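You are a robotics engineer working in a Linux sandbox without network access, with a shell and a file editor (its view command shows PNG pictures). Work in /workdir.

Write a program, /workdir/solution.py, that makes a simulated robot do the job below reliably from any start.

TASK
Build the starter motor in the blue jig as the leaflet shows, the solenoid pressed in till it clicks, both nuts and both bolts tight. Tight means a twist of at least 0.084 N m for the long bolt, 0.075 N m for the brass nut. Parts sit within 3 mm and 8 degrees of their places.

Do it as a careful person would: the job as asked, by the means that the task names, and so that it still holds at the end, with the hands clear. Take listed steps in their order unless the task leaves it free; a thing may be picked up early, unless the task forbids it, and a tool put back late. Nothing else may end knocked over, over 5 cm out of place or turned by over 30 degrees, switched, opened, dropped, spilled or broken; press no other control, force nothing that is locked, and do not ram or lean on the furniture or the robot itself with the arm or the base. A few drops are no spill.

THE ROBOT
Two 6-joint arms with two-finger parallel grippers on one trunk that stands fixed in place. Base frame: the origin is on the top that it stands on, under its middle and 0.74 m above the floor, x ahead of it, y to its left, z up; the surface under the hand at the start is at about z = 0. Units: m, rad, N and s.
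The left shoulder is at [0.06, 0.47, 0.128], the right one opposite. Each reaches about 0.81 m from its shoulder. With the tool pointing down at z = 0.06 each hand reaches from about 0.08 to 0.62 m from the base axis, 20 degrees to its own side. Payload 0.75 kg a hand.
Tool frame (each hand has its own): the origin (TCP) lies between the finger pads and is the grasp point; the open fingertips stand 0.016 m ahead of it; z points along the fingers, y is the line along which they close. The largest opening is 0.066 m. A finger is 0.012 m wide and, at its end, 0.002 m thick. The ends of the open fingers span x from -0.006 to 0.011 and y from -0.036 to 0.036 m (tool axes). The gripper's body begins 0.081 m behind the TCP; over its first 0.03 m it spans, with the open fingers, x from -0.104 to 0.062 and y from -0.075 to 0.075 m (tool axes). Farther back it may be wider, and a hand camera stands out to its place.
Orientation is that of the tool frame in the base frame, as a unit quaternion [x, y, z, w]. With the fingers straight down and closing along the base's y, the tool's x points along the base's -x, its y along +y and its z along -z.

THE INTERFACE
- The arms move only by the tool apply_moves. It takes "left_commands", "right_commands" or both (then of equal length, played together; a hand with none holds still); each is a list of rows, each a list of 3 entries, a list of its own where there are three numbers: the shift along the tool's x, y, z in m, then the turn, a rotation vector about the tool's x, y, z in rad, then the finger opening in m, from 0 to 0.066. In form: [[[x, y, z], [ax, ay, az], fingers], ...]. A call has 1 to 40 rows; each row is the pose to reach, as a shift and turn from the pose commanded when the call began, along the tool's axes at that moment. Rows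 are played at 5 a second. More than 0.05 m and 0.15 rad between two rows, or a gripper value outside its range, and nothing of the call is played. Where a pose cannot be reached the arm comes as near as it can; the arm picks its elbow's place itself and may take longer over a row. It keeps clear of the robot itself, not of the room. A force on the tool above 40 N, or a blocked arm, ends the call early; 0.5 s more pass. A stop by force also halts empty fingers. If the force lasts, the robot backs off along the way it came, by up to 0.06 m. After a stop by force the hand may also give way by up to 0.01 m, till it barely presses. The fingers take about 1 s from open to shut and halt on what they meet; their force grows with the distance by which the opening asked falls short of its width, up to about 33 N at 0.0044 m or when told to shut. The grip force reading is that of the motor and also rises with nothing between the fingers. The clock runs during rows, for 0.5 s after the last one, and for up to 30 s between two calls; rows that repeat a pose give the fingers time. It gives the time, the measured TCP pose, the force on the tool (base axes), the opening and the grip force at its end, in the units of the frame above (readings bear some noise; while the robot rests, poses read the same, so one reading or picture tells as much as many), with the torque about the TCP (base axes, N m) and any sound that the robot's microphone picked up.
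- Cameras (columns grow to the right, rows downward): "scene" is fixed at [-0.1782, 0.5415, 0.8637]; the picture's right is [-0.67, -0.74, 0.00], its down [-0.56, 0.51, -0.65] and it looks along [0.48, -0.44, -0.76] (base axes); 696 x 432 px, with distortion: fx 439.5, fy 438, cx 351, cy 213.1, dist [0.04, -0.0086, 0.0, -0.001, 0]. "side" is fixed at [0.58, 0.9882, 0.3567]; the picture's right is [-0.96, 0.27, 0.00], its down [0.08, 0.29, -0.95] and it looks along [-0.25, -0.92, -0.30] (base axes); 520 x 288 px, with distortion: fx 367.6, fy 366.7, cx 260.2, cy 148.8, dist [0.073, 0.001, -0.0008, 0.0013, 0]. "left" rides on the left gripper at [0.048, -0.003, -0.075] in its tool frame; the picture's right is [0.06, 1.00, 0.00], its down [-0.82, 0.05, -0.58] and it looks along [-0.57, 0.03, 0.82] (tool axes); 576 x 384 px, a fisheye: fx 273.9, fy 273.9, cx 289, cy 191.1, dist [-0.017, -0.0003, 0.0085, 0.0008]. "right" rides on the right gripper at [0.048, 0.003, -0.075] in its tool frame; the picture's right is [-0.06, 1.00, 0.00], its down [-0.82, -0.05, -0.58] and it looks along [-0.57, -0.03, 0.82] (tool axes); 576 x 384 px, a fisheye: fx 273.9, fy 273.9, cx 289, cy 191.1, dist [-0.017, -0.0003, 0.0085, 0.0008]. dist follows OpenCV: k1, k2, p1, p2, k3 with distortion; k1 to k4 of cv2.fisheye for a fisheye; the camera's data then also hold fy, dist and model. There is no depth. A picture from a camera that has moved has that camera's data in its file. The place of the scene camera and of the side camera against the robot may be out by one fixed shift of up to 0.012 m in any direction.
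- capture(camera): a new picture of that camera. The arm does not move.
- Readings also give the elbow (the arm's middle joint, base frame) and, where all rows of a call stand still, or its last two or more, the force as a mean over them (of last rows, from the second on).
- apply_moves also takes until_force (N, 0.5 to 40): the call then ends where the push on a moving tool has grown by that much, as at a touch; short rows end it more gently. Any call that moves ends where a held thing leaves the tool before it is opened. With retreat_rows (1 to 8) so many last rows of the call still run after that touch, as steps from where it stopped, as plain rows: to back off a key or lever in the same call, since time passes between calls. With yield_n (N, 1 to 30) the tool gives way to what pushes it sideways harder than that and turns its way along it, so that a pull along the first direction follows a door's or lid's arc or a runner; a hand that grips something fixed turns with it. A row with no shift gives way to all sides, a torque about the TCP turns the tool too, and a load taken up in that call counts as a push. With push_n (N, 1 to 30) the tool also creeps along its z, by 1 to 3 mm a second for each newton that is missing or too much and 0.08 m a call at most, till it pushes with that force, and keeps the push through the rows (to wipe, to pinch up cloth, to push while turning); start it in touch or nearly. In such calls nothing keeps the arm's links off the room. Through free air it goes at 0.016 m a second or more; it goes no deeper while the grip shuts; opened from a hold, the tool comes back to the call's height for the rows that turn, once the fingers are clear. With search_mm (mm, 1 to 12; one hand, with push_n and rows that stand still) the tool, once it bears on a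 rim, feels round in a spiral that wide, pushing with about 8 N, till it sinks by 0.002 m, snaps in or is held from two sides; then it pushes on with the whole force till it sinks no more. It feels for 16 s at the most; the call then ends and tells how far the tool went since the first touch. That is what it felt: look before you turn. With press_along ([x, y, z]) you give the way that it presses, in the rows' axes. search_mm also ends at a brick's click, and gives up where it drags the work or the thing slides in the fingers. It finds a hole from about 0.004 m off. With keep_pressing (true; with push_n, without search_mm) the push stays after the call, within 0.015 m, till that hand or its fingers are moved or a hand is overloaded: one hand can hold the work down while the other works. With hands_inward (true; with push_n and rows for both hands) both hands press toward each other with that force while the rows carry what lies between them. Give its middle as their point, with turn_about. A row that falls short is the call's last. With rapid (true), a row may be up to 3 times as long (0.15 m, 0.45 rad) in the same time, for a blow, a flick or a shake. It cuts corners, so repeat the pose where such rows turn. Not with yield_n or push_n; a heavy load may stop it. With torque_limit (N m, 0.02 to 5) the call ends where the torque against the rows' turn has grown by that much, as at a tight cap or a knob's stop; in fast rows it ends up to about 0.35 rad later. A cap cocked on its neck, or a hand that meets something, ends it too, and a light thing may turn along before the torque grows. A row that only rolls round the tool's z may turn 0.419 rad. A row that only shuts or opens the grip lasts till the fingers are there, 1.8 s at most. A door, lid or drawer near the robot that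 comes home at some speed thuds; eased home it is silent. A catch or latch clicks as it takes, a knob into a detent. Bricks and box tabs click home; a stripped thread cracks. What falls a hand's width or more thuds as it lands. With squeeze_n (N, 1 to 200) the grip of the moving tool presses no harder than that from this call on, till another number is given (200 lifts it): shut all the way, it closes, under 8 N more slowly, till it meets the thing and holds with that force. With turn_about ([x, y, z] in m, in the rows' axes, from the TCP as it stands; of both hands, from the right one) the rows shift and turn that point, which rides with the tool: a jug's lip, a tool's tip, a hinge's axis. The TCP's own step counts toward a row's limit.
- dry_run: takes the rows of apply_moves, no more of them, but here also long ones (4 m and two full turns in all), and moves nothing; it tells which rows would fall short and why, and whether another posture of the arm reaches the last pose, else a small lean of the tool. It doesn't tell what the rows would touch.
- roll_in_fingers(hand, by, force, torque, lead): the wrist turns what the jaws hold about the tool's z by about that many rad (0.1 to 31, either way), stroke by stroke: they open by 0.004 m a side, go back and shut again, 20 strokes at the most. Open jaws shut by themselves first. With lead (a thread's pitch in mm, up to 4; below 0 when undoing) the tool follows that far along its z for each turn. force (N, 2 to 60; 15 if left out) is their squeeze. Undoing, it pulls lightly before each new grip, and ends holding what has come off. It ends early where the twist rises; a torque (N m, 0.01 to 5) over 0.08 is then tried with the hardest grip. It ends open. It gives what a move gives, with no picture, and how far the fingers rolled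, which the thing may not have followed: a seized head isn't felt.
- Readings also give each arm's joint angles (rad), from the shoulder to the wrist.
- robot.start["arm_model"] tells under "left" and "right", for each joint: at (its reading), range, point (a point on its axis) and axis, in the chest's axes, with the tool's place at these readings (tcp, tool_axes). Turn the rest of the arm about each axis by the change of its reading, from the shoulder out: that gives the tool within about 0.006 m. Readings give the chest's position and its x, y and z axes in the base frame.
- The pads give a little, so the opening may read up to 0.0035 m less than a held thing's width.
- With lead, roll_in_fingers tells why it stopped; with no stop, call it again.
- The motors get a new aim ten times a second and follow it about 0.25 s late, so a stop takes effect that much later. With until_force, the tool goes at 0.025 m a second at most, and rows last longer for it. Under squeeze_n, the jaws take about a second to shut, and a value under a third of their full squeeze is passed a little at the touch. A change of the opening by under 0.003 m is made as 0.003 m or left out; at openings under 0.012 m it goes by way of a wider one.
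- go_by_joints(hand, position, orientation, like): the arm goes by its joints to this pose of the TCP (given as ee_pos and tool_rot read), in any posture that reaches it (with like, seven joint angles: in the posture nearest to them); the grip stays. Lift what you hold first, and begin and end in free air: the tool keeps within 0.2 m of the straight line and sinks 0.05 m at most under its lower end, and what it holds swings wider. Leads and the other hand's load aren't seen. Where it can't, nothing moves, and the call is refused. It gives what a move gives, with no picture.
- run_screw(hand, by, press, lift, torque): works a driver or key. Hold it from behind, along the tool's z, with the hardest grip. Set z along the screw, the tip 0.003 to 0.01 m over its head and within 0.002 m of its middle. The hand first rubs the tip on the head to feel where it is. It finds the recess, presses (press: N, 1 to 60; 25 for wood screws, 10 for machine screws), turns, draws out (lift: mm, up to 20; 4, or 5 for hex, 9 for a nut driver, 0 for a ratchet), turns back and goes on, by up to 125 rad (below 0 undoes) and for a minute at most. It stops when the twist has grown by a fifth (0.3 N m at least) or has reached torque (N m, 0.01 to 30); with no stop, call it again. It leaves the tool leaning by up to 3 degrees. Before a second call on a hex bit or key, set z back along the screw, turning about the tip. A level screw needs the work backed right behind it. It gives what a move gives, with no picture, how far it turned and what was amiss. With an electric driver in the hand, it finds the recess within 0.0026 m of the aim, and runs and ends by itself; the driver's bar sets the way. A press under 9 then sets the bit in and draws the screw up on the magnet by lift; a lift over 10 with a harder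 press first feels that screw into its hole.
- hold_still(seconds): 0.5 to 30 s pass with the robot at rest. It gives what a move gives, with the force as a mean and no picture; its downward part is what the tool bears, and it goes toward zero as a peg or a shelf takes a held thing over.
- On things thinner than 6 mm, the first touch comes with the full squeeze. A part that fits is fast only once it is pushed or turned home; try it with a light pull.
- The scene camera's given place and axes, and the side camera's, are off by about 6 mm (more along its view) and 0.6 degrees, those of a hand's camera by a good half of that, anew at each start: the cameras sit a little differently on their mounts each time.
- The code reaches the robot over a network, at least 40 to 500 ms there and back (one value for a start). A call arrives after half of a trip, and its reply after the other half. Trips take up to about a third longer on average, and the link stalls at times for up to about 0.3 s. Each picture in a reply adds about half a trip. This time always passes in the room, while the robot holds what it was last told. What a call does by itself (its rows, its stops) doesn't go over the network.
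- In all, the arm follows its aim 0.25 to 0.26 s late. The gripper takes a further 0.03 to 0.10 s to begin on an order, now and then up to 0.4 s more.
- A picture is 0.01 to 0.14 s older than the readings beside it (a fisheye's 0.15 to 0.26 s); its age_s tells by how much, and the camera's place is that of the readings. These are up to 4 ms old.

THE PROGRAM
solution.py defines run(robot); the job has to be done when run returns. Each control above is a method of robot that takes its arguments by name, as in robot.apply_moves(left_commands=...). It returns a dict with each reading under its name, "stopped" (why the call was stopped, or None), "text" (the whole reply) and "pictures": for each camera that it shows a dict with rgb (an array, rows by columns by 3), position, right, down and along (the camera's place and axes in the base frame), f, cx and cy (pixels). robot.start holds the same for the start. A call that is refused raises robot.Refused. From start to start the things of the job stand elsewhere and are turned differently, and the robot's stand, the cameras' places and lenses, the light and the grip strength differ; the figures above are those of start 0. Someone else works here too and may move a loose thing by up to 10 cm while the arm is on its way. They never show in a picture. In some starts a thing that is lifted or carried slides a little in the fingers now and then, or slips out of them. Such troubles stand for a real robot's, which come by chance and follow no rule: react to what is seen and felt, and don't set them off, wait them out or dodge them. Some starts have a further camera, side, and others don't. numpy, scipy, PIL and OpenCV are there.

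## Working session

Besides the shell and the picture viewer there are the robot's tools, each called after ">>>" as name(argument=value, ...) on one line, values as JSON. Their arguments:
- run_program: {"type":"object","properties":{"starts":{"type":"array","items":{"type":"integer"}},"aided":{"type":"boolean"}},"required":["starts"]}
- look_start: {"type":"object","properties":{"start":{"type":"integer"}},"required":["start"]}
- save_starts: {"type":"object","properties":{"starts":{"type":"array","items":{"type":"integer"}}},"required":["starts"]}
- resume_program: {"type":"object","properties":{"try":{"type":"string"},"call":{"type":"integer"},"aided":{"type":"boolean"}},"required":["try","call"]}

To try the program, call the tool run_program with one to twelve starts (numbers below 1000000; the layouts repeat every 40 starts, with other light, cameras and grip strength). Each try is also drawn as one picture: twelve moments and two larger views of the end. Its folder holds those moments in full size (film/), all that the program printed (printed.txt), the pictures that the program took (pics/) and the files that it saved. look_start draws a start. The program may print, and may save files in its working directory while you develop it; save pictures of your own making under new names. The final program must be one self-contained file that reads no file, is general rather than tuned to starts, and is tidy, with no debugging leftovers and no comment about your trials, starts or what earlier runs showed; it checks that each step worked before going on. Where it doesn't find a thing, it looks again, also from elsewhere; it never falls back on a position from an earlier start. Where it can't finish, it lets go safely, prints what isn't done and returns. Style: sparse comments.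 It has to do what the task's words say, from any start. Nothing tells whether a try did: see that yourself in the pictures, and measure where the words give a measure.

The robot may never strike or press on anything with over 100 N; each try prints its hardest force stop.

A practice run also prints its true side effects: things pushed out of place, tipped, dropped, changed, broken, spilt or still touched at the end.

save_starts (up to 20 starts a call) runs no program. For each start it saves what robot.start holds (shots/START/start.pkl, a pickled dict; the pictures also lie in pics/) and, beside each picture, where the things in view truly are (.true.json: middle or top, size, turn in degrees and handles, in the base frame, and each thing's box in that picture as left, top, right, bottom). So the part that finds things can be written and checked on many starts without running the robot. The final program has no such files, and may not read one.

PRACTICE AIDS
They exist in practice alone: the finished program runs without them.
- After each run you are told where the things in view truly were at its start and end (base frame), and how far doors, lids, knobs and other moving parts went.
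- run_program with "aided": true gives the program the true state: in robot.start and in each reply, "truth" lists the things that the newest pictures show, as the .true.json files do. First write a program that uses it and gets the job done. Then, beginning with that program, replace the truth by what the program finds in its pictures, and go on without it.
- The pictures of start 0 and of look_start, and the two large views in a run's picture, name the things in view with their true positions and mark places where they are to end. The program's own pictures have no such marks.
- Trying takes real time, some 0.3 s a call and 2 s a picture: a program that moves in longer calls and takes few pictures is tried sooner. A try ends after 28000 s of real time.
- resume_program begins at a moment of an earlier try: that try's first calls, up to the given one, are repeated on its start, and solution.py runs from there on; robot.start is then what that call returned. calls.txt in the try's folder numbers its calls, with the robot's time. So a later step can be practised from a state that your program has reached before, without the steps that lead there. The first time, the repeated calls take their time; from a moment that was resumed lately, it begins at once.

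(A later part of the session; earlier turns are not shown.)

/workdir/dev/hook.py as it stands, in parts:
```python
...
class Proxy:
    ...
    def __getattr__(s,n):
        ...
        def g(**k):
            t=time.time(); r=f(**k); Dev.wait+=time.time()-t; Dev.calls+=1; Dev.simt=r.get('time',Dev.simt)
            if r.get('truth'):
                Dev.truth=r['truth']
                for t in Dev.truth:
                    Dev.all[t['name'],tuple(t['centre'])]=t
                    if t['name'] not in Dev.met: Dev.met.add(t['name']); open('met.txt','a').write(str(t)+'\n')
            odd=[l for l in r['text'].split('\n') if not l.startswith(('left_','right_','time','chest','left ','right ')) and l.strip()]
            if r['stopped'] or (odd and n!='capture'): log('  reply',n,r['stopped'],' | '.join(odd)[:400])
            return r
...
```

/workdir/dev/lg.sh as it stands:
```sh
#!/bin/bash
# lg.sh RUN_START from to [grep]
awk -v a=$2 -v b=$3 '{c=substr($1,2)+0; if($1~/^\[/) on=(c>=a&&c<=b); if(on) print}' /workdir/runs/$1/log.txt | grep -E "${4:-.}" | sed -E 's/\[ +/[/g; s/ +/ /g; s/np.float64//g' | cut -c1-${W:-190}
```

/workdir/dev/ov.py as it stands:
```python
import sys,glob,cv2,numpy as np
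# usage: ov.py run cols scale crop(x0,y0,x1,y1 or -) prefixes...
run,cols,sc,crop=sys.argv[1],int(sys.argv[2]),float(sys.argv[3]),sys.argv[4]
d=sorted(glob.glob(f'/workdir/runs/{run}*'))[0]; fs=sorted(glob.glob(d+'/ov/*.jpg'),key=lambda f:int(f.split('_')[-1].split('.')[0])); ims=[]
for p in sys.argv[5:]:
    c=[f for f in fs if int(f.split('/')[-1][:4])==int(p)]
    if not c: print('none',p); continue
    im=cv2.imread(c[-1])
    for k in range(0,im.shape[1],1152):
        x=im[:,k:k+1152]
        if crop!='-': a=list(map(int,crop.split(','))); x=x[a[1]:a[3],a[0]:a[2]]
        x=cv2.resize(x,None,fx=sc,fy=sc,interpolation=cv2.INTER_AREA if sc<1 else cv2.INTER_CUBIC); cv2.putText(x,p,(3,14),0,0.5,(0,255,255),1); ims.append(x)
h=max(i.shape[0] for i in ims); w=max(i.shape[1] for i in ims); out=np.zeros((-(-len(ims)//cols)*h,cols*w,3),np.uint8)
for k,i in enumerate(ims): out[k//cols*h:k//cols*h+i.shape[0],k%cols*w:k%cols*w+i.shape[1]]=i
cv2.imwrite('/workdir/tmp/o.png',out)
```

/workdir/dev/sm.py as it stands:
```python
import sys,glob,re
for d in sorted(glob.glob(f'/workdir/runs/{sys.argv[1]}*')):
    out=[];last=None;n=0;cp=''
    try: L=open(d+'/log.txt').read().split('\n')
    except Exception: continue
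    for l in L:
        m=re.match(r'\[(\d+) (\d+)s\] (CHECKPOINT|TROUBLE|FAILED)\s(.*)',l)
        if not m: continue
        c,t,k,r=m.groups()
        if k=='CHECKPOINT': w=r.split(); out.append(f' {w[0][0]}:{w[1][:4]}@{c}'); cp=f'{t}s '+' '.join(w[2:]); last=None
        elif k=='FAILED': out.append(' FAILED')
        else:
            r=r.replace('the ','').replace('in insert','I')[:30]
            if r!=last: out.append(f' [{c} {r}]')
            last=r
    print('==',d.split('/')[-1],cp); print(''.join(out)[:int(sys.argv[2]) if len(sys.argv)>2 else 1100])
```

View /workdir/runs/052_start45/film.png

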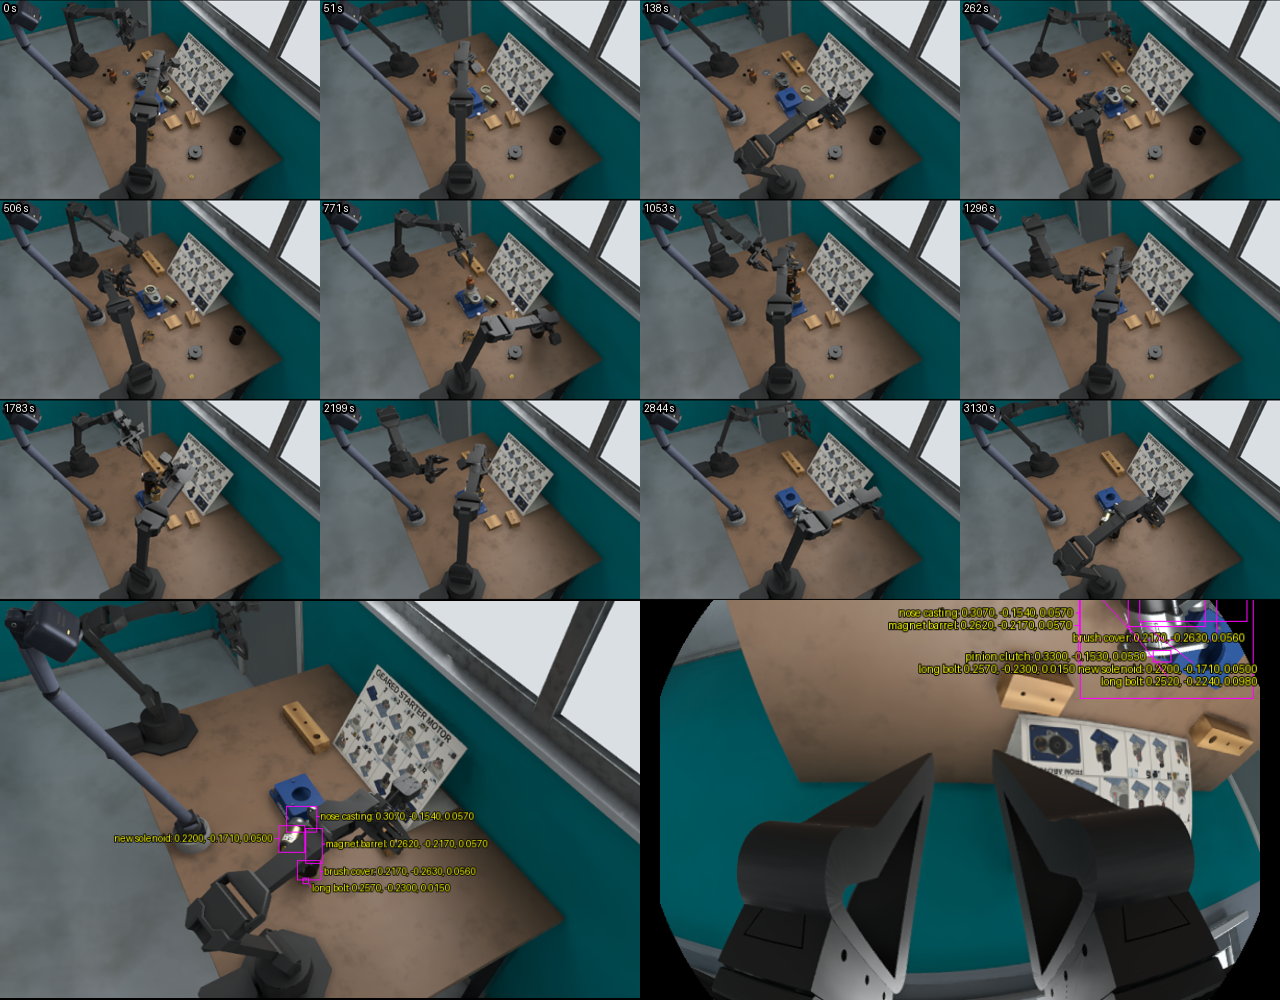

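```bash
cd /workdir; sed -i "s/| grep -E \"\${4:-.}\"/| grep -v 'None stops so far: [0-9]*, the hardest at [0-9]* N\$' | grep -E \"\${4:-.}\"/" dev/lg.sh; sed -i "s/'left ','right '))/'left ','right ','stops so far'))/" dev/hook.py; dev/lg.sh 052_start45 1336 1560 'stroke|look|driver|tighten|CHECK|reply' | head -80
```

```text
[1336 1979s] reply apply_moves stopped in row 4 (right hand): the torque grew by the amount asked; the commanded pose is now the measured one stops so far: 1, the hardest at 40 N | stopped i
[1336 1979s] tighten False 77.29 9.80 0.02
[1337 1980s] reply apply_moves stopped in row 3 (right hand): the torque grew by the amount asked; the commanded pose is now the measured one stops so far: 1, the hardest at 40 N | stopped i
[1337 1980s] tighten False 80.62 9.80 -0.03
[1337 1980s] stroke -158.91 141.09 239.21 True 9.80 [4. 8.4 10.4] -0.48
[1340 1982s] look 1.50 [0.6 0.4 0.6 -0.1 -0.2 96.1] 0.65 0.59 []
[1341 1984s] CHECKPOINT tighten bolt rss 457 1341 real 3121 wait 2854 cpu 174
[1341 1984s] driver 1 12.00 -0.15
[1347 1995s] look 6.97 [0.9 -0.2 6. -0.2 0. -21.6] 0.51 0.50 []
[1355 2006s] stroke -119.21 165.79 284.99 False 9.20 [6.6 8.9 9.2] 1.60
[1362 2020s] stroke -134.02 165.98 299.60 False 9.20 [-1.1 -1.9 -0.3] 2.14
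[1365 2021s] look 4.75 [0.2 0.3 5.4 0.1 0.2 -54.6] 0.48 0.46 []
[1370 2035s] stroke -146.25 153.75 299.43 False 9.50 [3.8 4.4 5.1] 0.74
[1373 2036s] look 4.76 [-0.2 0. 5.5 -0. 0. -34.7] 0.56 0.32 []
[1376 2046s] stroke -106.19 163.81 269.00 False 9.00 [2.5 3.8 2.5] 0.76
[1380 2058s] stroke -136.21 163.79 299.49 False 9.20 [2.5 3.9 3.1] 1.44
[1383 2060s] look 4.27 [0.2 0.2 3.6 -0.1 0.1 -73. ] 0.57 0.45 []
[1389 2072s] stroke -127.83 162.17 289.92 False 9.50 [4.5 6.5 6.1] 1.88
[1392 2073s] look 2.94 [0.2 0. 1.7 0. 0.1 -48.5] 0.49 0.42 []
[1398 2087s] stroke -152.22 147.78 298.97 False 10.10 [0.3 1.5 0.6] 0.21
[1401 2088s] look 1.06 [-0.3 -0.1 1.7 -0.1 -0. -46.1] 0.59 0.51 []
[1405 2099s] reply apply_moves stopped in row 12 (right hand): the held thing left the tool; the commanded pose is now the measured one stops so far: 1, the hardest at 40 N | stopped in row 
[1407 2103s] tighten True -35.41 0.00 -0.01
[1408 2105s] tighten True -15.70 0.00 0.01
[1409 2108s] tighten True 3.90 0.00 -0.01
[1410 2110s] tighten True 23.32 0.00 0.03
[1411 2112s] tighten True 43.09 0.00 0.06
[1412 2115s] tighten True 62.62 0.00 0.07
[1413 2118s] tighten True 81.59 0.00 0.08
[1414 2121s] tighten True 100.73 0.00 0.14
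[1415 2123s] tighten True 120.09 0.00 0.07
[1416 2126s] tighten True 139.52 0.00 0.10
[1417 2127s] tighten True 144.90 0.00 0.03
[1417 2127s] stroke -154.62 145.38 299.71 False 0.00 [-7.5 -11.5 -5.4] 0.13
[1420 2128s] look 1.66 [0.1 -1. 0.7 -0.6 -0.2 -57.4] 0.54 0.49 []
[1425 2138s] stroke -144.16 -119.16 0.00 False 0.00 [-1.1 -2.7 -2.3] -0.03
[1428 2139s] look 0.68 [0.1 -0.2 1.3 -0.3 -0.1 -48.9] 0.63 0.55 []
[1433 2149s] stroke 27.00 52.00 0.00 False 0.00 [-4.5 -12.4 -1. ] 0.53
[1436 2150s] look 1.35 [0.7 -0.1 0.6 -0.6 0.1 -45.4] 0.61 0.53 []
[1441 2160s] stroke -157.40 -127.40 0.00 False 0.00 [-5.7 -8.8 -5.6] -1.23
[1444 2162s] look 0.58 [0.1 0. -2.2 -0.4 0.2 -48.1] 0.51 0.63 []
[1449 2172s] stroke -154.03 145.97 0.00 False 0.00 [2.1 3.3 1.9] 1.94
[1452 2173s] look -2.21 [0. 0. -2. -0.5 0.5 -66.4] 0.55 0.00 []
[1457 2182s] stroke -135.53 164.47 0.00 False 0.00 [-2.2 -2.5 -0.8] 2.06
[1460 2182s] look -1.99 [0.1 -0.4 -1.6 -0.3 0.5 -75.4] 0.43 0.28 []
[1465 2191s] stroke -126.92 163.08 0.00 False 0.00 [-3.3 -0.5 -1.1] 2.91
[1468 2192s] look -1.65 [-1.6 0.4 -2.2 -0.2 0.4 -83.3] 0.29 0.25 []
[1473 2200s] stroke -119.20 165.80 0.00 False 0.00 [-1.5 2. 3.6] 5.59
[1476 2201s] look -2.23 [-1. 0.4 -2.8 -0. 0.3 -85.8] 0.31 0.20 []
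[1481 2210s] stroke 2.23 27.23 0.00 False 0.00 [-3.8 -5.5 -2.1] -2.80
[1484 2211s] look -2.78 [-0.6 -2.2 -1. 0.6 0.3 -90.7] 0.59 0.29 []
[1489 2221s] stroke 129.60 164.60 0.00 False 0.00 [2.1 0.1 5.7] -9.68
[1492 2223s] look -1.01 [0.3 0.1 0. -0. 0.3 -71.4] 0.46 0.50 []
[1497 2232s] stroke -130.23 -105.23 0.00 False 0.00 [-2.7 -2.7 -4.3] -0.83
[1500 2233s] look 0.02 [1.3 0.2 1. -0.2 0.2 -63.6] 0.39 0.53 []
[1505 2242s] stroke -17.93 52.07 0.00 False 0.30 [5.7 6.7 4.6] 4.48
[1508 2243s] look 1.00 [-1.5 0.9 0.6 -0.1 0.3 -53.8] 0.51 0.09 []
[1513 2251s] stroke 32.33 57.33 0.00 False 0.00 [1.8 2.8 3. ] 3.78
[1516 2252s] look 0.64 [0. 0.8 0.6 0. 0.4 -53.3] 0.20 0.32 []
[1521 2260s] reply apply_moves None heard: thud | stops so far: 1, the hardest at 40 N
[1521 2260s] stroke -28.23 56.77 0.00 False 0.00 [-1.4 -2.8 -0.5] 1.42
[1524 2262s] look 0.56 [1.4 1. 0.7 0.2 0.4 -51. ] 0.12 0.27 []
[1529 2270s] stroke -150.16 -125.16 0.00 False 0.00 [1.4 2.1 3.5] -6.00
[1532 2272s] look 0.71 [1.2 0.2 0.6 0.1 0.6 -49. ] 0.09 0.00 []
[1537 2281s] stroke 26.98 51.98 0.00 False 0.00 [-0.5 -2.1 -0.8] -6.16
[1540 2282s] look 0.60 [-0.5 1.1 0.8 0.1 0.3 -54.3] 0.30 0.30 []
[1545 2290s] stroke -28.66 41.34 0.00 False 0.00 [-0.5 -1.9 -1.7] -2.06
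[1548 2290s] look 0.81 [0.5 0.9 0.5 -0. 0.3 -55.8] 0.13 0.29 []
[1549 2293s] driver 1 10.50 -0.11
[1555 2298s] look 0.50 [0.5 -0.1 4.5 -0.1 0.3 -50.5] 0.08 0.41 []
```

```bash
cd /workdir; python3 dev/sm.py 052_start50 3000; python3 dev/sm.py 052_start54 3000 | cut -c1-2000
```

```text
== 052_start50 3013s real 4828 wait 4431 cpu 308
 p:nose@145 p:pini@182 p:ring@234 [241 ring isn't where it was] p:carr@289 [305 fingers missed carrier] [308 carrier isn't where it was] [358 fingers missed carrier] [377 carrier isn't where it was] p:plan@450 p:plan@502 p:plan@543 [593 no grasp was found for planet] FAILED p:bear@593 p:arma@632 p:barr@673 p:plun@740 p:sole@777 c:sole@840 p:brus@858 p:nut@903 [907 nut is turned otherwise than i] t:nut@945 p:nut@1039 [1043 nut is turned otherwise than i] t:nut@1082 p:cove@1162 [1183 I cover slipped out of fingers] [1183 cover slipped out of fingers] p:bolt@1256 p:bolt@1359 s:bolt@1430 t:bolt@1498 t:bolt@1700 [2081 right arm can't reach along th] FAILED e:2158@2158
== 052_start54 2450s real 3016 wait 2673 cpu 237
 p:nose@92 p:pini@132 p:ring@188 p:carr@223 p:plan@269 p:plan@312 p:plan@352 [402 no grasp was found for planet] FAILED p:bear@402 p:arma@436 p:barr@481 p:plun@542 p:sole@576 c:sole@624 p:brus@640 p:nut@691 [729 nut is turned otherwise than i] [739 fingers missed nut] [755 nut is turned otherwise than i] [769 fingers missed nut] [773 nut is turned otherwise than i] [791 fingers missed nut] [794 nut is turned otherwise than i] [808 fingers missed nut] FAILED p:nut@819 [822 nut is turned otherwise than i] [837 fingers missed nut] [840 nut is turned otherwise than i] [870 fingers missed nut] [873 nut is turned otherwise than i] FAILED p:cove@876 p:bolt@938 p:bolt@1005 s:bolt@1055 t:bolt@1114 t:bolt@1188 [1519 right arm can't reach along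 th] FAILED e:1785@1785
```

```bash
cd /workdir; W=150 dev/lg.sh 052_start50 1430 1800 'stroke|look|driver|tighten|CHECK|reply' | grep -v 'torque grew' | head -72; echo; W=150 dev/lg.sh 052_start54 1055 1300 'stroke|look|driver|tighten|CHECK|reply'| grep -v 'torque grew' | head -60
```

```text
[1430 2111s] CHECKPOINT snug bolt rss 701 1430 real 2970 wait 2619 cpu 261
[1430 2111s] driver 1 0.00 0.06
[1435 2123s] look 7.48 [0.4 0.8 7.3 -0.1 -0.1 3.8] 0.68 0.51 [(0.173, -95.0)]
[1445 2137s] stroke -113.63 161.37 274.39 False 9.50 [0.4 0.5 -2. ] 1.65
[1451 2150s] stroke -139.11 160.89 298.97 False 9.10 [4.6 11.4 9.2] 0.65
[1454 2151s] look 6.01 [0.5 1.1 6. 0.1 -0.1 34.5] 0.41 0.50 [(0.172, 84.0)]
[1460 2163s] stroke -143.23 156.77 299.49 False 9.50 [-3.3 -8.8 -5. ] 1.13
[1463 2164s] look 5.38 [0.5 0.7 5.3 -0.2 0. 44.7] 0.56 0.46 [(0.171, 148.0)]
[1469 2177s] stroke -153.02 146.98 299.31 False 9.10 [-0.3 -2.6 -1. ] 0.82
[1472 2179s] look 4.59 [-0.2 -0. 5.1 -0.1 -0.3 51.3] 0.51 0.48 [(0.17, -142.0)]
[1478 2192s] stroke -160.97 139.03 299.89 False 9.10 [1.9 4.8 2.7] 1.27
[1481 2194s] look 4.44 [-0.3 0.5 3. 0.1 0.1 63.5] 0.56 0.49 [(0.169, -75.0)]
[1487 2205s] stroke -113.61 161.39 274.50 False 9.10 [-2.6 -5.3 -2. ] 0.24
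[1494 2217s] stroke -139.04 160.96 299.60 False 9.10 [1.7 1.2 1. ] 1.65
[1497 2218s] look 1.74 [0.5 -0.4 0.6 -0.2 0. 31.4] 0.46 0.50 [(0.168, 83.0)]
[1498 2221s] CHECKPOINT tighten bolt rss 701 1498 real 3182 wait 2827 cpu 264
[1498 2221s] driver 1 10.50 -0.12
[1504 2234s] look 8.07 [-0.6 0.7 7.4 -0.2 0.2 28. ] 0.50 0.33 [(0.173, -107.0)]
[1512 2248s] stroke -108.97 166.03 274.73 False 9.10 [0.8 1.2 0.7] 0.75
[1519 2260s] stroke -133.91 166.09 299.49 False 9.10 [-2.9 -3.2 -0.2] 0.22
[1522 2262s] look 6.15 [-0.2 0.5 6.5 0. 0.2 74.2] 0.60 0.40 [(0.172, 69.0)]
[1527 2270s] stroke -154.91 145.09 0.00 False 6.80 [-2.9 -6.8 -5.1] 3.99
[1530 2272s] look 6.46 [-0.2 1.1 7.1 -0.1 0.1 76.3] 0.36 0.29 [(0.172, 90.0)]
[1535 2279s] reply apply_moves stopped in row 5 (right hand): the held thing left the tool; the commanded pose is now the measured one stopped in row 
[1537 2283s] tighten True -46.18 0.00 0.06
[1538 2285s] tighten True -26.53 0.00 0.03
[1539 2288s] tighten True -6.82 0.00 0.03
[1540 2290s] tighten True 12.61 0.00 0.01
[1541 2292s] tighten True 32.49 0.00 0.00
[1542 2295s] tighten True 51.91 0.00 0.07
[1543 2297s] tighten True 71.51 0.00 0.05
[1544 2300s] tighten True 90.99 0.00 -0.03
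[1545 2302s] tighten True 110.52 0.00 0.03
[1546 2305s] tighten True 129.89 0.00 0.06
[1547 2306s] tighten True 142.61 0.00 0.04
[1547 2306s] stroke -157.04 142.96 299.71 False 0.00 [-4.6 -7.2 -5.2] -0.91
[1550 2308s] look 7.08 [-0. 0.7 6.3 -0.1 0.2 90.3] 0.60 0.33 [(0.172, 83.0)]
[1556 2322s] stroke -111.88 163.12 274.62 False 9.50 [2.7 5.8 8.1] -0.83
[1563 2337s] stroke -136.83 163.17 299.14 False 9.10 [-2.4 -5.6 0.7] 0.02
[1566 2339s] look 5.01 [-0.4 0.5 5.8 0. 0.1 56.5] 0.51 0.45 [(0.17, -168.0)]
[1571 2347s] stroke -138.22 161.78 0.00 False 0.00 [4.7 4.3 4.6] 3.25
[1574 2349s] look 5.76 [0.3 1. 4.7 -0.2 0. 51.8] 0.52 0.28 [(0.17, -169.0)]
[1580 2359s] stroke -133.81 161.19 295.30 False 9.10 [1.9 1.9 1.2] 0.56
[1583 2360s] look 4.07 [-0.5 0.2 5.4 0.1 0. 56.8] 0.51 0.37 [(0.169, -106.0)]
[1588 2369s] reply apply_moves stopped in row 3 (right hand): the held thing left the tool; the commanded pose is now the measured one stopped in row 
[1590 2373s] tighten True -64.23 0.00 0.04
[1591 2375s] tighten True -44.69 0.00 0.05
[1592 2378s] tighten True -25.21 0.00 -0.01
[1593 2380s] tighten True -5.90 0.00 -0.01
[1594 2383s] tighten True 13.29 0.00 -0.03
[1595 2385s] tighten True 33.00 0.00 0.06
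[1596 2388s] tighten True 52.31 0.00 -0.01
[1597 2390s] tighten True 71.91 0.00 0.02
[1598 2393s] tighten True 91.67 0.00 0.03
[1599 2395s] tighten True 111.33 0.00 -0.04
[1600 2398s] tighten True 130.69 0.00 0.01
[1601 2400s] tighten True 150.52 0.00 0.03
[1602 2402s] tighten True 160.71 0.00 0.02
[1602 2402s] stroke -138.68 161.32 299.43 False 0.00 [2.3 3.6 3.5] 3.81
[1605 2403s] look 5.39 [-0.4 0.6 4.1 0.3 0.1 56.2] 0.53 0.37 [(0.169, -139.0)]
[1611 2417s] stroke -138.07 161.93 299.94 False 9.10 [-1.4 -2.7 -3.5] 1.06
[1614 2418s] look 3.40 [-0.2 0.3 2.8 -0.1 -0. 41.1] 0.49 0.47 [(0.168, -46.0)]
[1619 2431s] stroke -123.10 161.90 284.47 False 9.10 [-1.2 -2.1 -0.2] 1.06
[1624 2442s] reply apply_moves stopped in row 9 (right hand): the held thing left the tool; the commanded pose is now the measured one stopped in row 
[1626 2445s] tighten True 68.18 0.00 -0.04
[1627 2448s] tighten True 87.89 0.00 0.07
[1628 2450s] tighten True 107.77 0.00 0.01
[1629 2453s] tighten True 127.71 0.00 0.05
[1630 2455s] tighten True 147.42 0.00 -0.02
[1631 2457s] tighten True 161.17 0.00 0.02
[1631 2457s] stroke -138.42 161.58 300.00 False 0.00 [1.5 0.9 0.3] 3.87
[1634 2459s] look 2.13 [-0.5 0.1 1.3 -0.1 -0.3 65.6] 0.56 0.38 [(0.167, -138.0)]

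[1055 1556s] CHECKPOINT snug bolt rss 428 1055 real 1900 wait 1598 cpu 193
[1055 1556s] driver 1 1.50 0.05
[1060 1568s] look 6.78 [0.5 -0.7 6.7 0.2 0.1 -0.5] 0.67 0.56 [(0.173, -91.0)]
[1068 1582s] stroke -116.98 163.02 279.89 False 10.50 [-3.5 -8.1 -1.8] -0.00
[1073 1594s] stroke -137.23 162.77 299.43 False 10.70 [4. 7.1 7.9] 0.61
[1076 1595s] look 5.44 [0.2 -0.1 5.9 -0.1 0.2 -157.7] 0.56 0.56 [(0.172, 52.0)]
[1082 1608s] stroke -139.16 160.84 299.31 False 10.50 [-3.4 -8. -3.1] -1.29
[1085 1609s] look 5.23 [0.1 0.3 5.4 -0. 0.4 -152.9] 0.58 0.54 [(0.171, 115.0)]
[1090 1621s] stroke -143.80 156.20 299.60 False 10.50 [1.6 6.7 2.9] -0.69
[1093 1623s] look 4.69 [0.1 0.1 4.5 -0.1 0.3 -152.7] 0.59 0.52 [(0.17, 177.0)]
[1097 1634s] stroke -144.03 155.97 299.60 False 9.50 [0. -1.5 0.6] 0.62
[1100 1636s] look 3.81 [-0. -0.3 2.9 -0.1 -0.1 -144.9] 0.58 0.54 [(0.169, -92.0)]
[1104 1647s] stroke -151.90 148.10 299.26 False 9.20 [3.3 6.8 0.8] -0.94
[1107 1648s] look 2.22 [-0.1 0.2 2.5 -0.1 0.1 -137.7] 0.52 0.59 [(0.168, -24.0)]
[1110 1659s] stroke -159.05 140.95 299.37 False 9.40 [2.1 3.5 1.1] -0.81
[1113 1660s] look 1.82 [0.1 0. 1.2 -0. 0.1 -134.4] 0.55 0.58 [(0.168, 43.0)]
[1114 1663s] CHECKPOINT tighten bolt rss 428 1114 real 2083 wait 1778 cpu 196
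[1114 1663s] driver 1 12.00 -0.13
[1119 1674s] look 7.20 [-0. -0.4 6.6 -0. -0.2 1.8] 0.55 0.41 [(0.173, -102.0)]
[1129 1689s] stroke -111.03 163.97 274.56 False 9.10 [1.3 3.7 -0.6] 1.87
[1136 1702s] stroke -135.34 164.66 299.66 False 9.20 [0.8 2.6 0.4] 1.49
[1139 1704s] look 5.28 [-0.1 0.2 6.9 -0.2 0.3 -155.1] 0.54 0.46 [(0.172, 72.0)]
[1145 1718s] stroke -133.99 166.01 299.66 False 9.40 [-0.4 -0.7 -0.6] -0.52
[1148 1719s] look 6.25 [0.2 0.1 6.6 0. 0.1 -137.6] 0.50 0.44 [(0.171, 129.0)]
[1152 1732s] stroke -151.65 148.35 299.49 False 9.40 [1.8 2.4 2.2] -0.02
[1155 1733s] look 5.90 [-0.6 0.3 5.2 -0.4 0.2 -133.9] 0.55 0.31 [(0.17, -153.0)]
[1161 1746s] stroke -155.59 144.41 299.83 False 9.40 [2.2 3.8 -1.3] 1.22
[1164 1747s] look 4.58 [-0.3 0.3 4.8 -0.3 -0. -143. ] 0.51 0.27 [(0.169, -89.0)]
[1168 1758s] stroke -146.37 153.63 299.49 False 9.40 [-1.9 -3.2 -0.1] 0.54
[1171 1759s] look 4.11 [0.1 0.2 4. -0. 0. -119.1] 0.50 0.29 [(0.168, -37.0)]
[1176 1771s] stroke -110.11 164.89 274.68 False 9.20 [6.1 8.3 7. ] -0.25
[1183 1788s] tighten False 106.80 9.40 0.02
[1184 1789s] tighten False 108.29 9.40 -0.02
[1184 1789s] stroke -134.38 165.62 242.88 True 9.40 [5.6 7.8 9.6] 0.04
[1187 1791s] look 2.87 [0.3 0.4 1. 0. 0.1 -120.8] 0.64 0.52 [(0.167, -168.0)]
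[1188 1794s] CHECKPOINT tighten bolt rss 428 1188 real 2337 wait 2029 cpu 200
[1188 1794s] driver 1 0.00 0.07
[1194 1807s] look 1.24 [-0.1 0.1 1.2 -0. 0.1 -115.3] 0.52 0.57 [(0.168, 43.0)]
[1205 1832s] tighten True 44.58 8.80 0.13
[1206 1834s] tighten True 63.03 9.20 0.16
[1207 1837s] reply apply_moves stopped in row 8 (right hand): the held thing left the tool; the commanded pose is now the measured one stopped in row 
[1207 1837s] tighten False 78.78 0.00 -0.05
[1208 1839s] tighten True 98.32 0.00 0.04
[1209 1842s] tighten True 118.09 0.00 0.02
[1210 1844s] tighten True 137.68 0.00 -0.01
[1211 1847s] tighten True 157.28 0.00 0.02
[1211 1847s] stroke -122.24 162.76 279.66 False 0.00 [3.8 8.9 4.8] -2.23
[1214 1848s] look 1.18 [-0.5 -0.2 1.2 -0.2 0.1 -112.7] 0.59 0.61 [(0.167, -107.0)]
[1219 1859s] stroke -123.35 161.65 0.00 False 0.00 [-0.1 6.6 8.1] -0.78
[1222 1860s] look 1.17 [-0.4 0.6 0.5 0.2 -0. -88.4] 0.45 0.59 [(0.169, -106.0)]
[1227 1869s] stroke -149.38 150.62 0.00 False 0.00 [-5.9 0.4 0.8] 3.95
[1230 1870s] look 0.50 [0.2 -0.2 0.6 0.5 0.2 -79.9] 0.45 0.64 [(0.172, -107.0)]
[1235 1878s] stroke -159.52 140.48 0.00 False 0.00 [-5.3 0.2 7.9] 5.70
[1238 1879s] look 0.62 [-0.4 -0.9 0.7 0.4 0.6 -80.2] 0.13 0.45 []
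[1243 1887s] stroke -160.63 139.37 0.00 False 0.00 [-4.7 1.7 6.3] 7.76
[1246 1888s] look 0.70 [-1.2 0.2 1.5 0.4 0.5 -78.3] 0.03 0.45 []
[1251 1896s] stroke -162.57 137.43 0.00 False 0.00 [-8. -3.8 7.3] 3.64
[1254 1897s] look 1.49 [0.9 2.5 1.6 0.3 0.5 -86.9] 0.16 0.57 []
[1259 1906s] reply apply_moves None heard: thud
[1259 1906s] stroke -156.39 143.61 0.00 False 0.00 [-2.6 -4.5 -1.9] -10.21
```

```bash
cd /workdir; W=170 dev/lg.sh 052_start50 1498 1590 | grep -v 'tighten True'| head -75
```

```text
[1498 2221s] TRUTH [('brush cover', [0.325, -0.029, 0.22], -90.0, 0), ('long bolt', [0.366, -0.03, 0.173], -107.0, 0), ('long bolt', [0.282, -0.03, 0.168], 83.0, 0)]
[1498 2221s] CHECKPOINT tighten bolt rss 701 1498 real 3182 wait 2827 cpu 264
[1498 2221s] driver 1 10.50 -0.12
[1504 2234s] study r[0.8 -0.8 2. ] 0.59 l[-0.3 -2.5 -0.1] 0.54 motor [-0.5 -0.3] [0.6 -0.7 -0.4]
[1504 2234s] look 8.07 [-0.6 0.7 7.4 -0.2 0.2 28. ] 0.50 0.33 [(0.173, -107.0)]
[1504 2234s] centre [-0.6 0.2 -3.7]
[1505 2236s] centre [0. -0.7 -2.6]
[1506 2236s] centre [0.1 -0.3 -0.5]
[1508 2239s] centre [-0.1 0.2 -1.6]
[1509 2240s] centre [0.3 0.2 -4.2]
[1510 2241s] centre [0.1 -0.2 0.4]
[1512 2248s] stroke -108.97 166.03 274.73 False 9.10 [0.8 1.2 0.7] 0.75
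[1514 2252s] centre [-0.3 0.8 -1.8]
[1515 2253s] centre [-0.5 1.2 -2.6]
[1516 2254s] centre [-0.8 -0.4 -1.9]
[1519 2260s] stroke -133.91 166.09 299.49 False 9.10 [-2.9 -3.2 -0.2] 0.22
[1522 2262s] study r[-0.9 -0.7 -1.5] 0.62 l[1. -0.7 0.2] 0.54 motor [-0.2 0.1] [0.2 -0.4 0.4]
[1522 2262s] look 6.15 [-0.2 0.5 6.5 0. 0.2 74.2] 0.60 0.40 [(0.172, 69.0)]
[1523 2266s] centre [0.4 1.4 -3.5]
[1524 2267s] centre [0.6 0.5 -2.9]
[1525 2268s] centre [0.5 0.4 -2.4]
[1527 2270s] stroke -154.91 145.09 0.00 False 6.80 [-2.9 -6.8 -5.1] 3.99
[1530 2272s] study r[-0.2 -0.7 -0.5] 0.62 l[0.4 -0.2 0.1] 0.55 motor [-0.2 0.2] [0.1 0. -2.3]
[1530 2272s] look 6.46 [-0.2 1.1 7.1 -0.1 0.1 76.3] 0.36 0.29 [(0.172, 90.0)]
[1531 2273s] centre [-0.8 2. -5.1]
[1532 2275s] centre [-0.3 -0.1 -2. ]
[1533 2276s] centre [0. 0.1 -0.8]
[1535 2279s] reply apply_moves stopped in row 5 (right hand): the held thing left the tool; the commanded pose is now the measured one stopped in row 5 (right hand): the 
[1547 2306s] stroke -157.04 142.96 299.71 False 0.00 [-4.6 -7.2 -5.2] -0.91
[1550 2308s] study r[-0.2 0.7 -0.1] 0.64 l[0.4 0.3 -0.4] 0.54 motor [-0. 0.2] [-0.4 0.2 1.2]
[1550 2308s] look 7.08 [-0. 0.7 6.3 -0.1 0.2 90.3] 0.60 0.33 [(0.172, 83.0)]
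[1551 2312s] centre [-15.3 10.5 0.7]
[1552 2314s] centre [-7.8 3.2 3.7]
[1553 2315s] centre [-2.2 1.1 -0.4]
[1556 2322s] stroke -111.88 163.12 274.62 False 9.50 [2.7 5.8 8.1] -0.83
[1558 2327s] centre [-2.3 2.4 -0.4]
[1559 2329s] centre [-1.3 0.9 0.9]
[1560 2330s] centre [-1.3 1.5 -1.3]
[1563 2337s] stroke -136.83 163.17 299.14 False 9.10 [-2.4 -5.6 0.7] 0.02
[1566 2339s] study r[-0.3 -0.8 0.6] 0.64 l[-0.9 -0.2 0. ] 0.53 motor [0.2 -0.1] [0.3 -0.4 0.7]
[1566 2339s] look 5.01 [-0.4 0.5 5.8 0. 0.1 56.5] 0.51 0.45 [(0.17, -168.0)]
[1567 2343s] centre [-0.1 2. -2.2]
[1568 2344s] centre [-0.9 -1.2 0. ]
[1569 2345s] centre [-0.4 1.5 3.5]
[1571 2347s] stroke -138.22 161.78 0.00 False 0.00 [4.7 4.3 4.6] 3.25
[1574 2349s] study r[0.2 -1.2 -0.3] 0.61 l[0.1 -0.3 -0.3] 0.53 motor [0.4 0.2] [-0.4 0.1 -1.1]
[1574 2349s] look 5.76 [0.3 1. 4.7 -0.2 0. 51.8] 0.52 0.28 [(0.17, -169.0)]
[1575 2350s] centre [-5.5 2.5 -5.2]
[1576 2352s] centre [0.3 -0.7 1.9]
[1577 2353s] centre [-0.5 0.5 -1.9]
[1580 2359s] stroke -133.81 161.19 295.30 False 9.10 [1.9 1.9 1.2] 0.56
[1583 2360s] study r[-0.4 0.3 0.2] 0.62 l[-0.4 0.1 -0.1] 0.52 motor [-0.2 -0.1] [0. -0. 0.9]
[1583 2360s] look 4.07 [-0.5 0.2 5.4 0.1 0. 56.8] 0.51 0.37 [(0.169, -106.0)]
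[1584 2364s] centre [0.1 0.7 -1.2]
[1585 2365s] centre [0.3 -0.2 1.6]
[1586 2366s] centre [0.4 0.6 0.2]
[1588 2369s] reply apply_moves stopped in row 3 (right hand): the held thing left the tool; the commanded pose is now the measured one stopped in row 3 (right hand): the 
```

```bash
cd /workdir; python3 dev/ov.py 052_start50 3 0.8 290,130,860,560 1522 1530 1566; ls runs/052_start50/pics | tail -3; head -c 600 runs/052_start50/calls.txt; grep -n '^152[3-7]' runs/052_start50/calls.txt | cut -c1-300
```

```text
993_left.png
994_right.json
994_right.png
1 0.8 s go_by_joints
2 1.7 s apply_moves
3 1.8 s capture
4 3.4 s apply_moves
5 3.5 s capture
6 5.1 s apply_moves
7 6.0 s go_by_joints
8 6.8 s apply_moves
9 7.0 s capture
10 8.5 s apply_moves
11 8.6 s capture
12 10.2 s apply_moves
13 12.8 s apply_moves
14 15.4 s apply_moves
15 15.6 s capture
16 15.9 s capture
17 19.3 s apply_moves
18 19.4 s capture
19 25.8 s apply_moves
20 26.0 s capture
21 31.6 s apply_moves
22 36.8 s apply_moves
23 37.0 s capture
24 42.0 s apply_moves
25 46.7 s apply_moves
26 46.8 s capture
27 50.8 s apply_moves
28 53.7 s apply_moves
29 53.8 s capture
30 59.2 s apply_moves
311523:1523 2266.0 s apply_moves
1524:1524 2267.3 s apply_moves
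1525:1525 2268.5 s apply_moves
1526:1526 2269.4 s apply_moves
1527:1527 2270.2 s apply_moves
```

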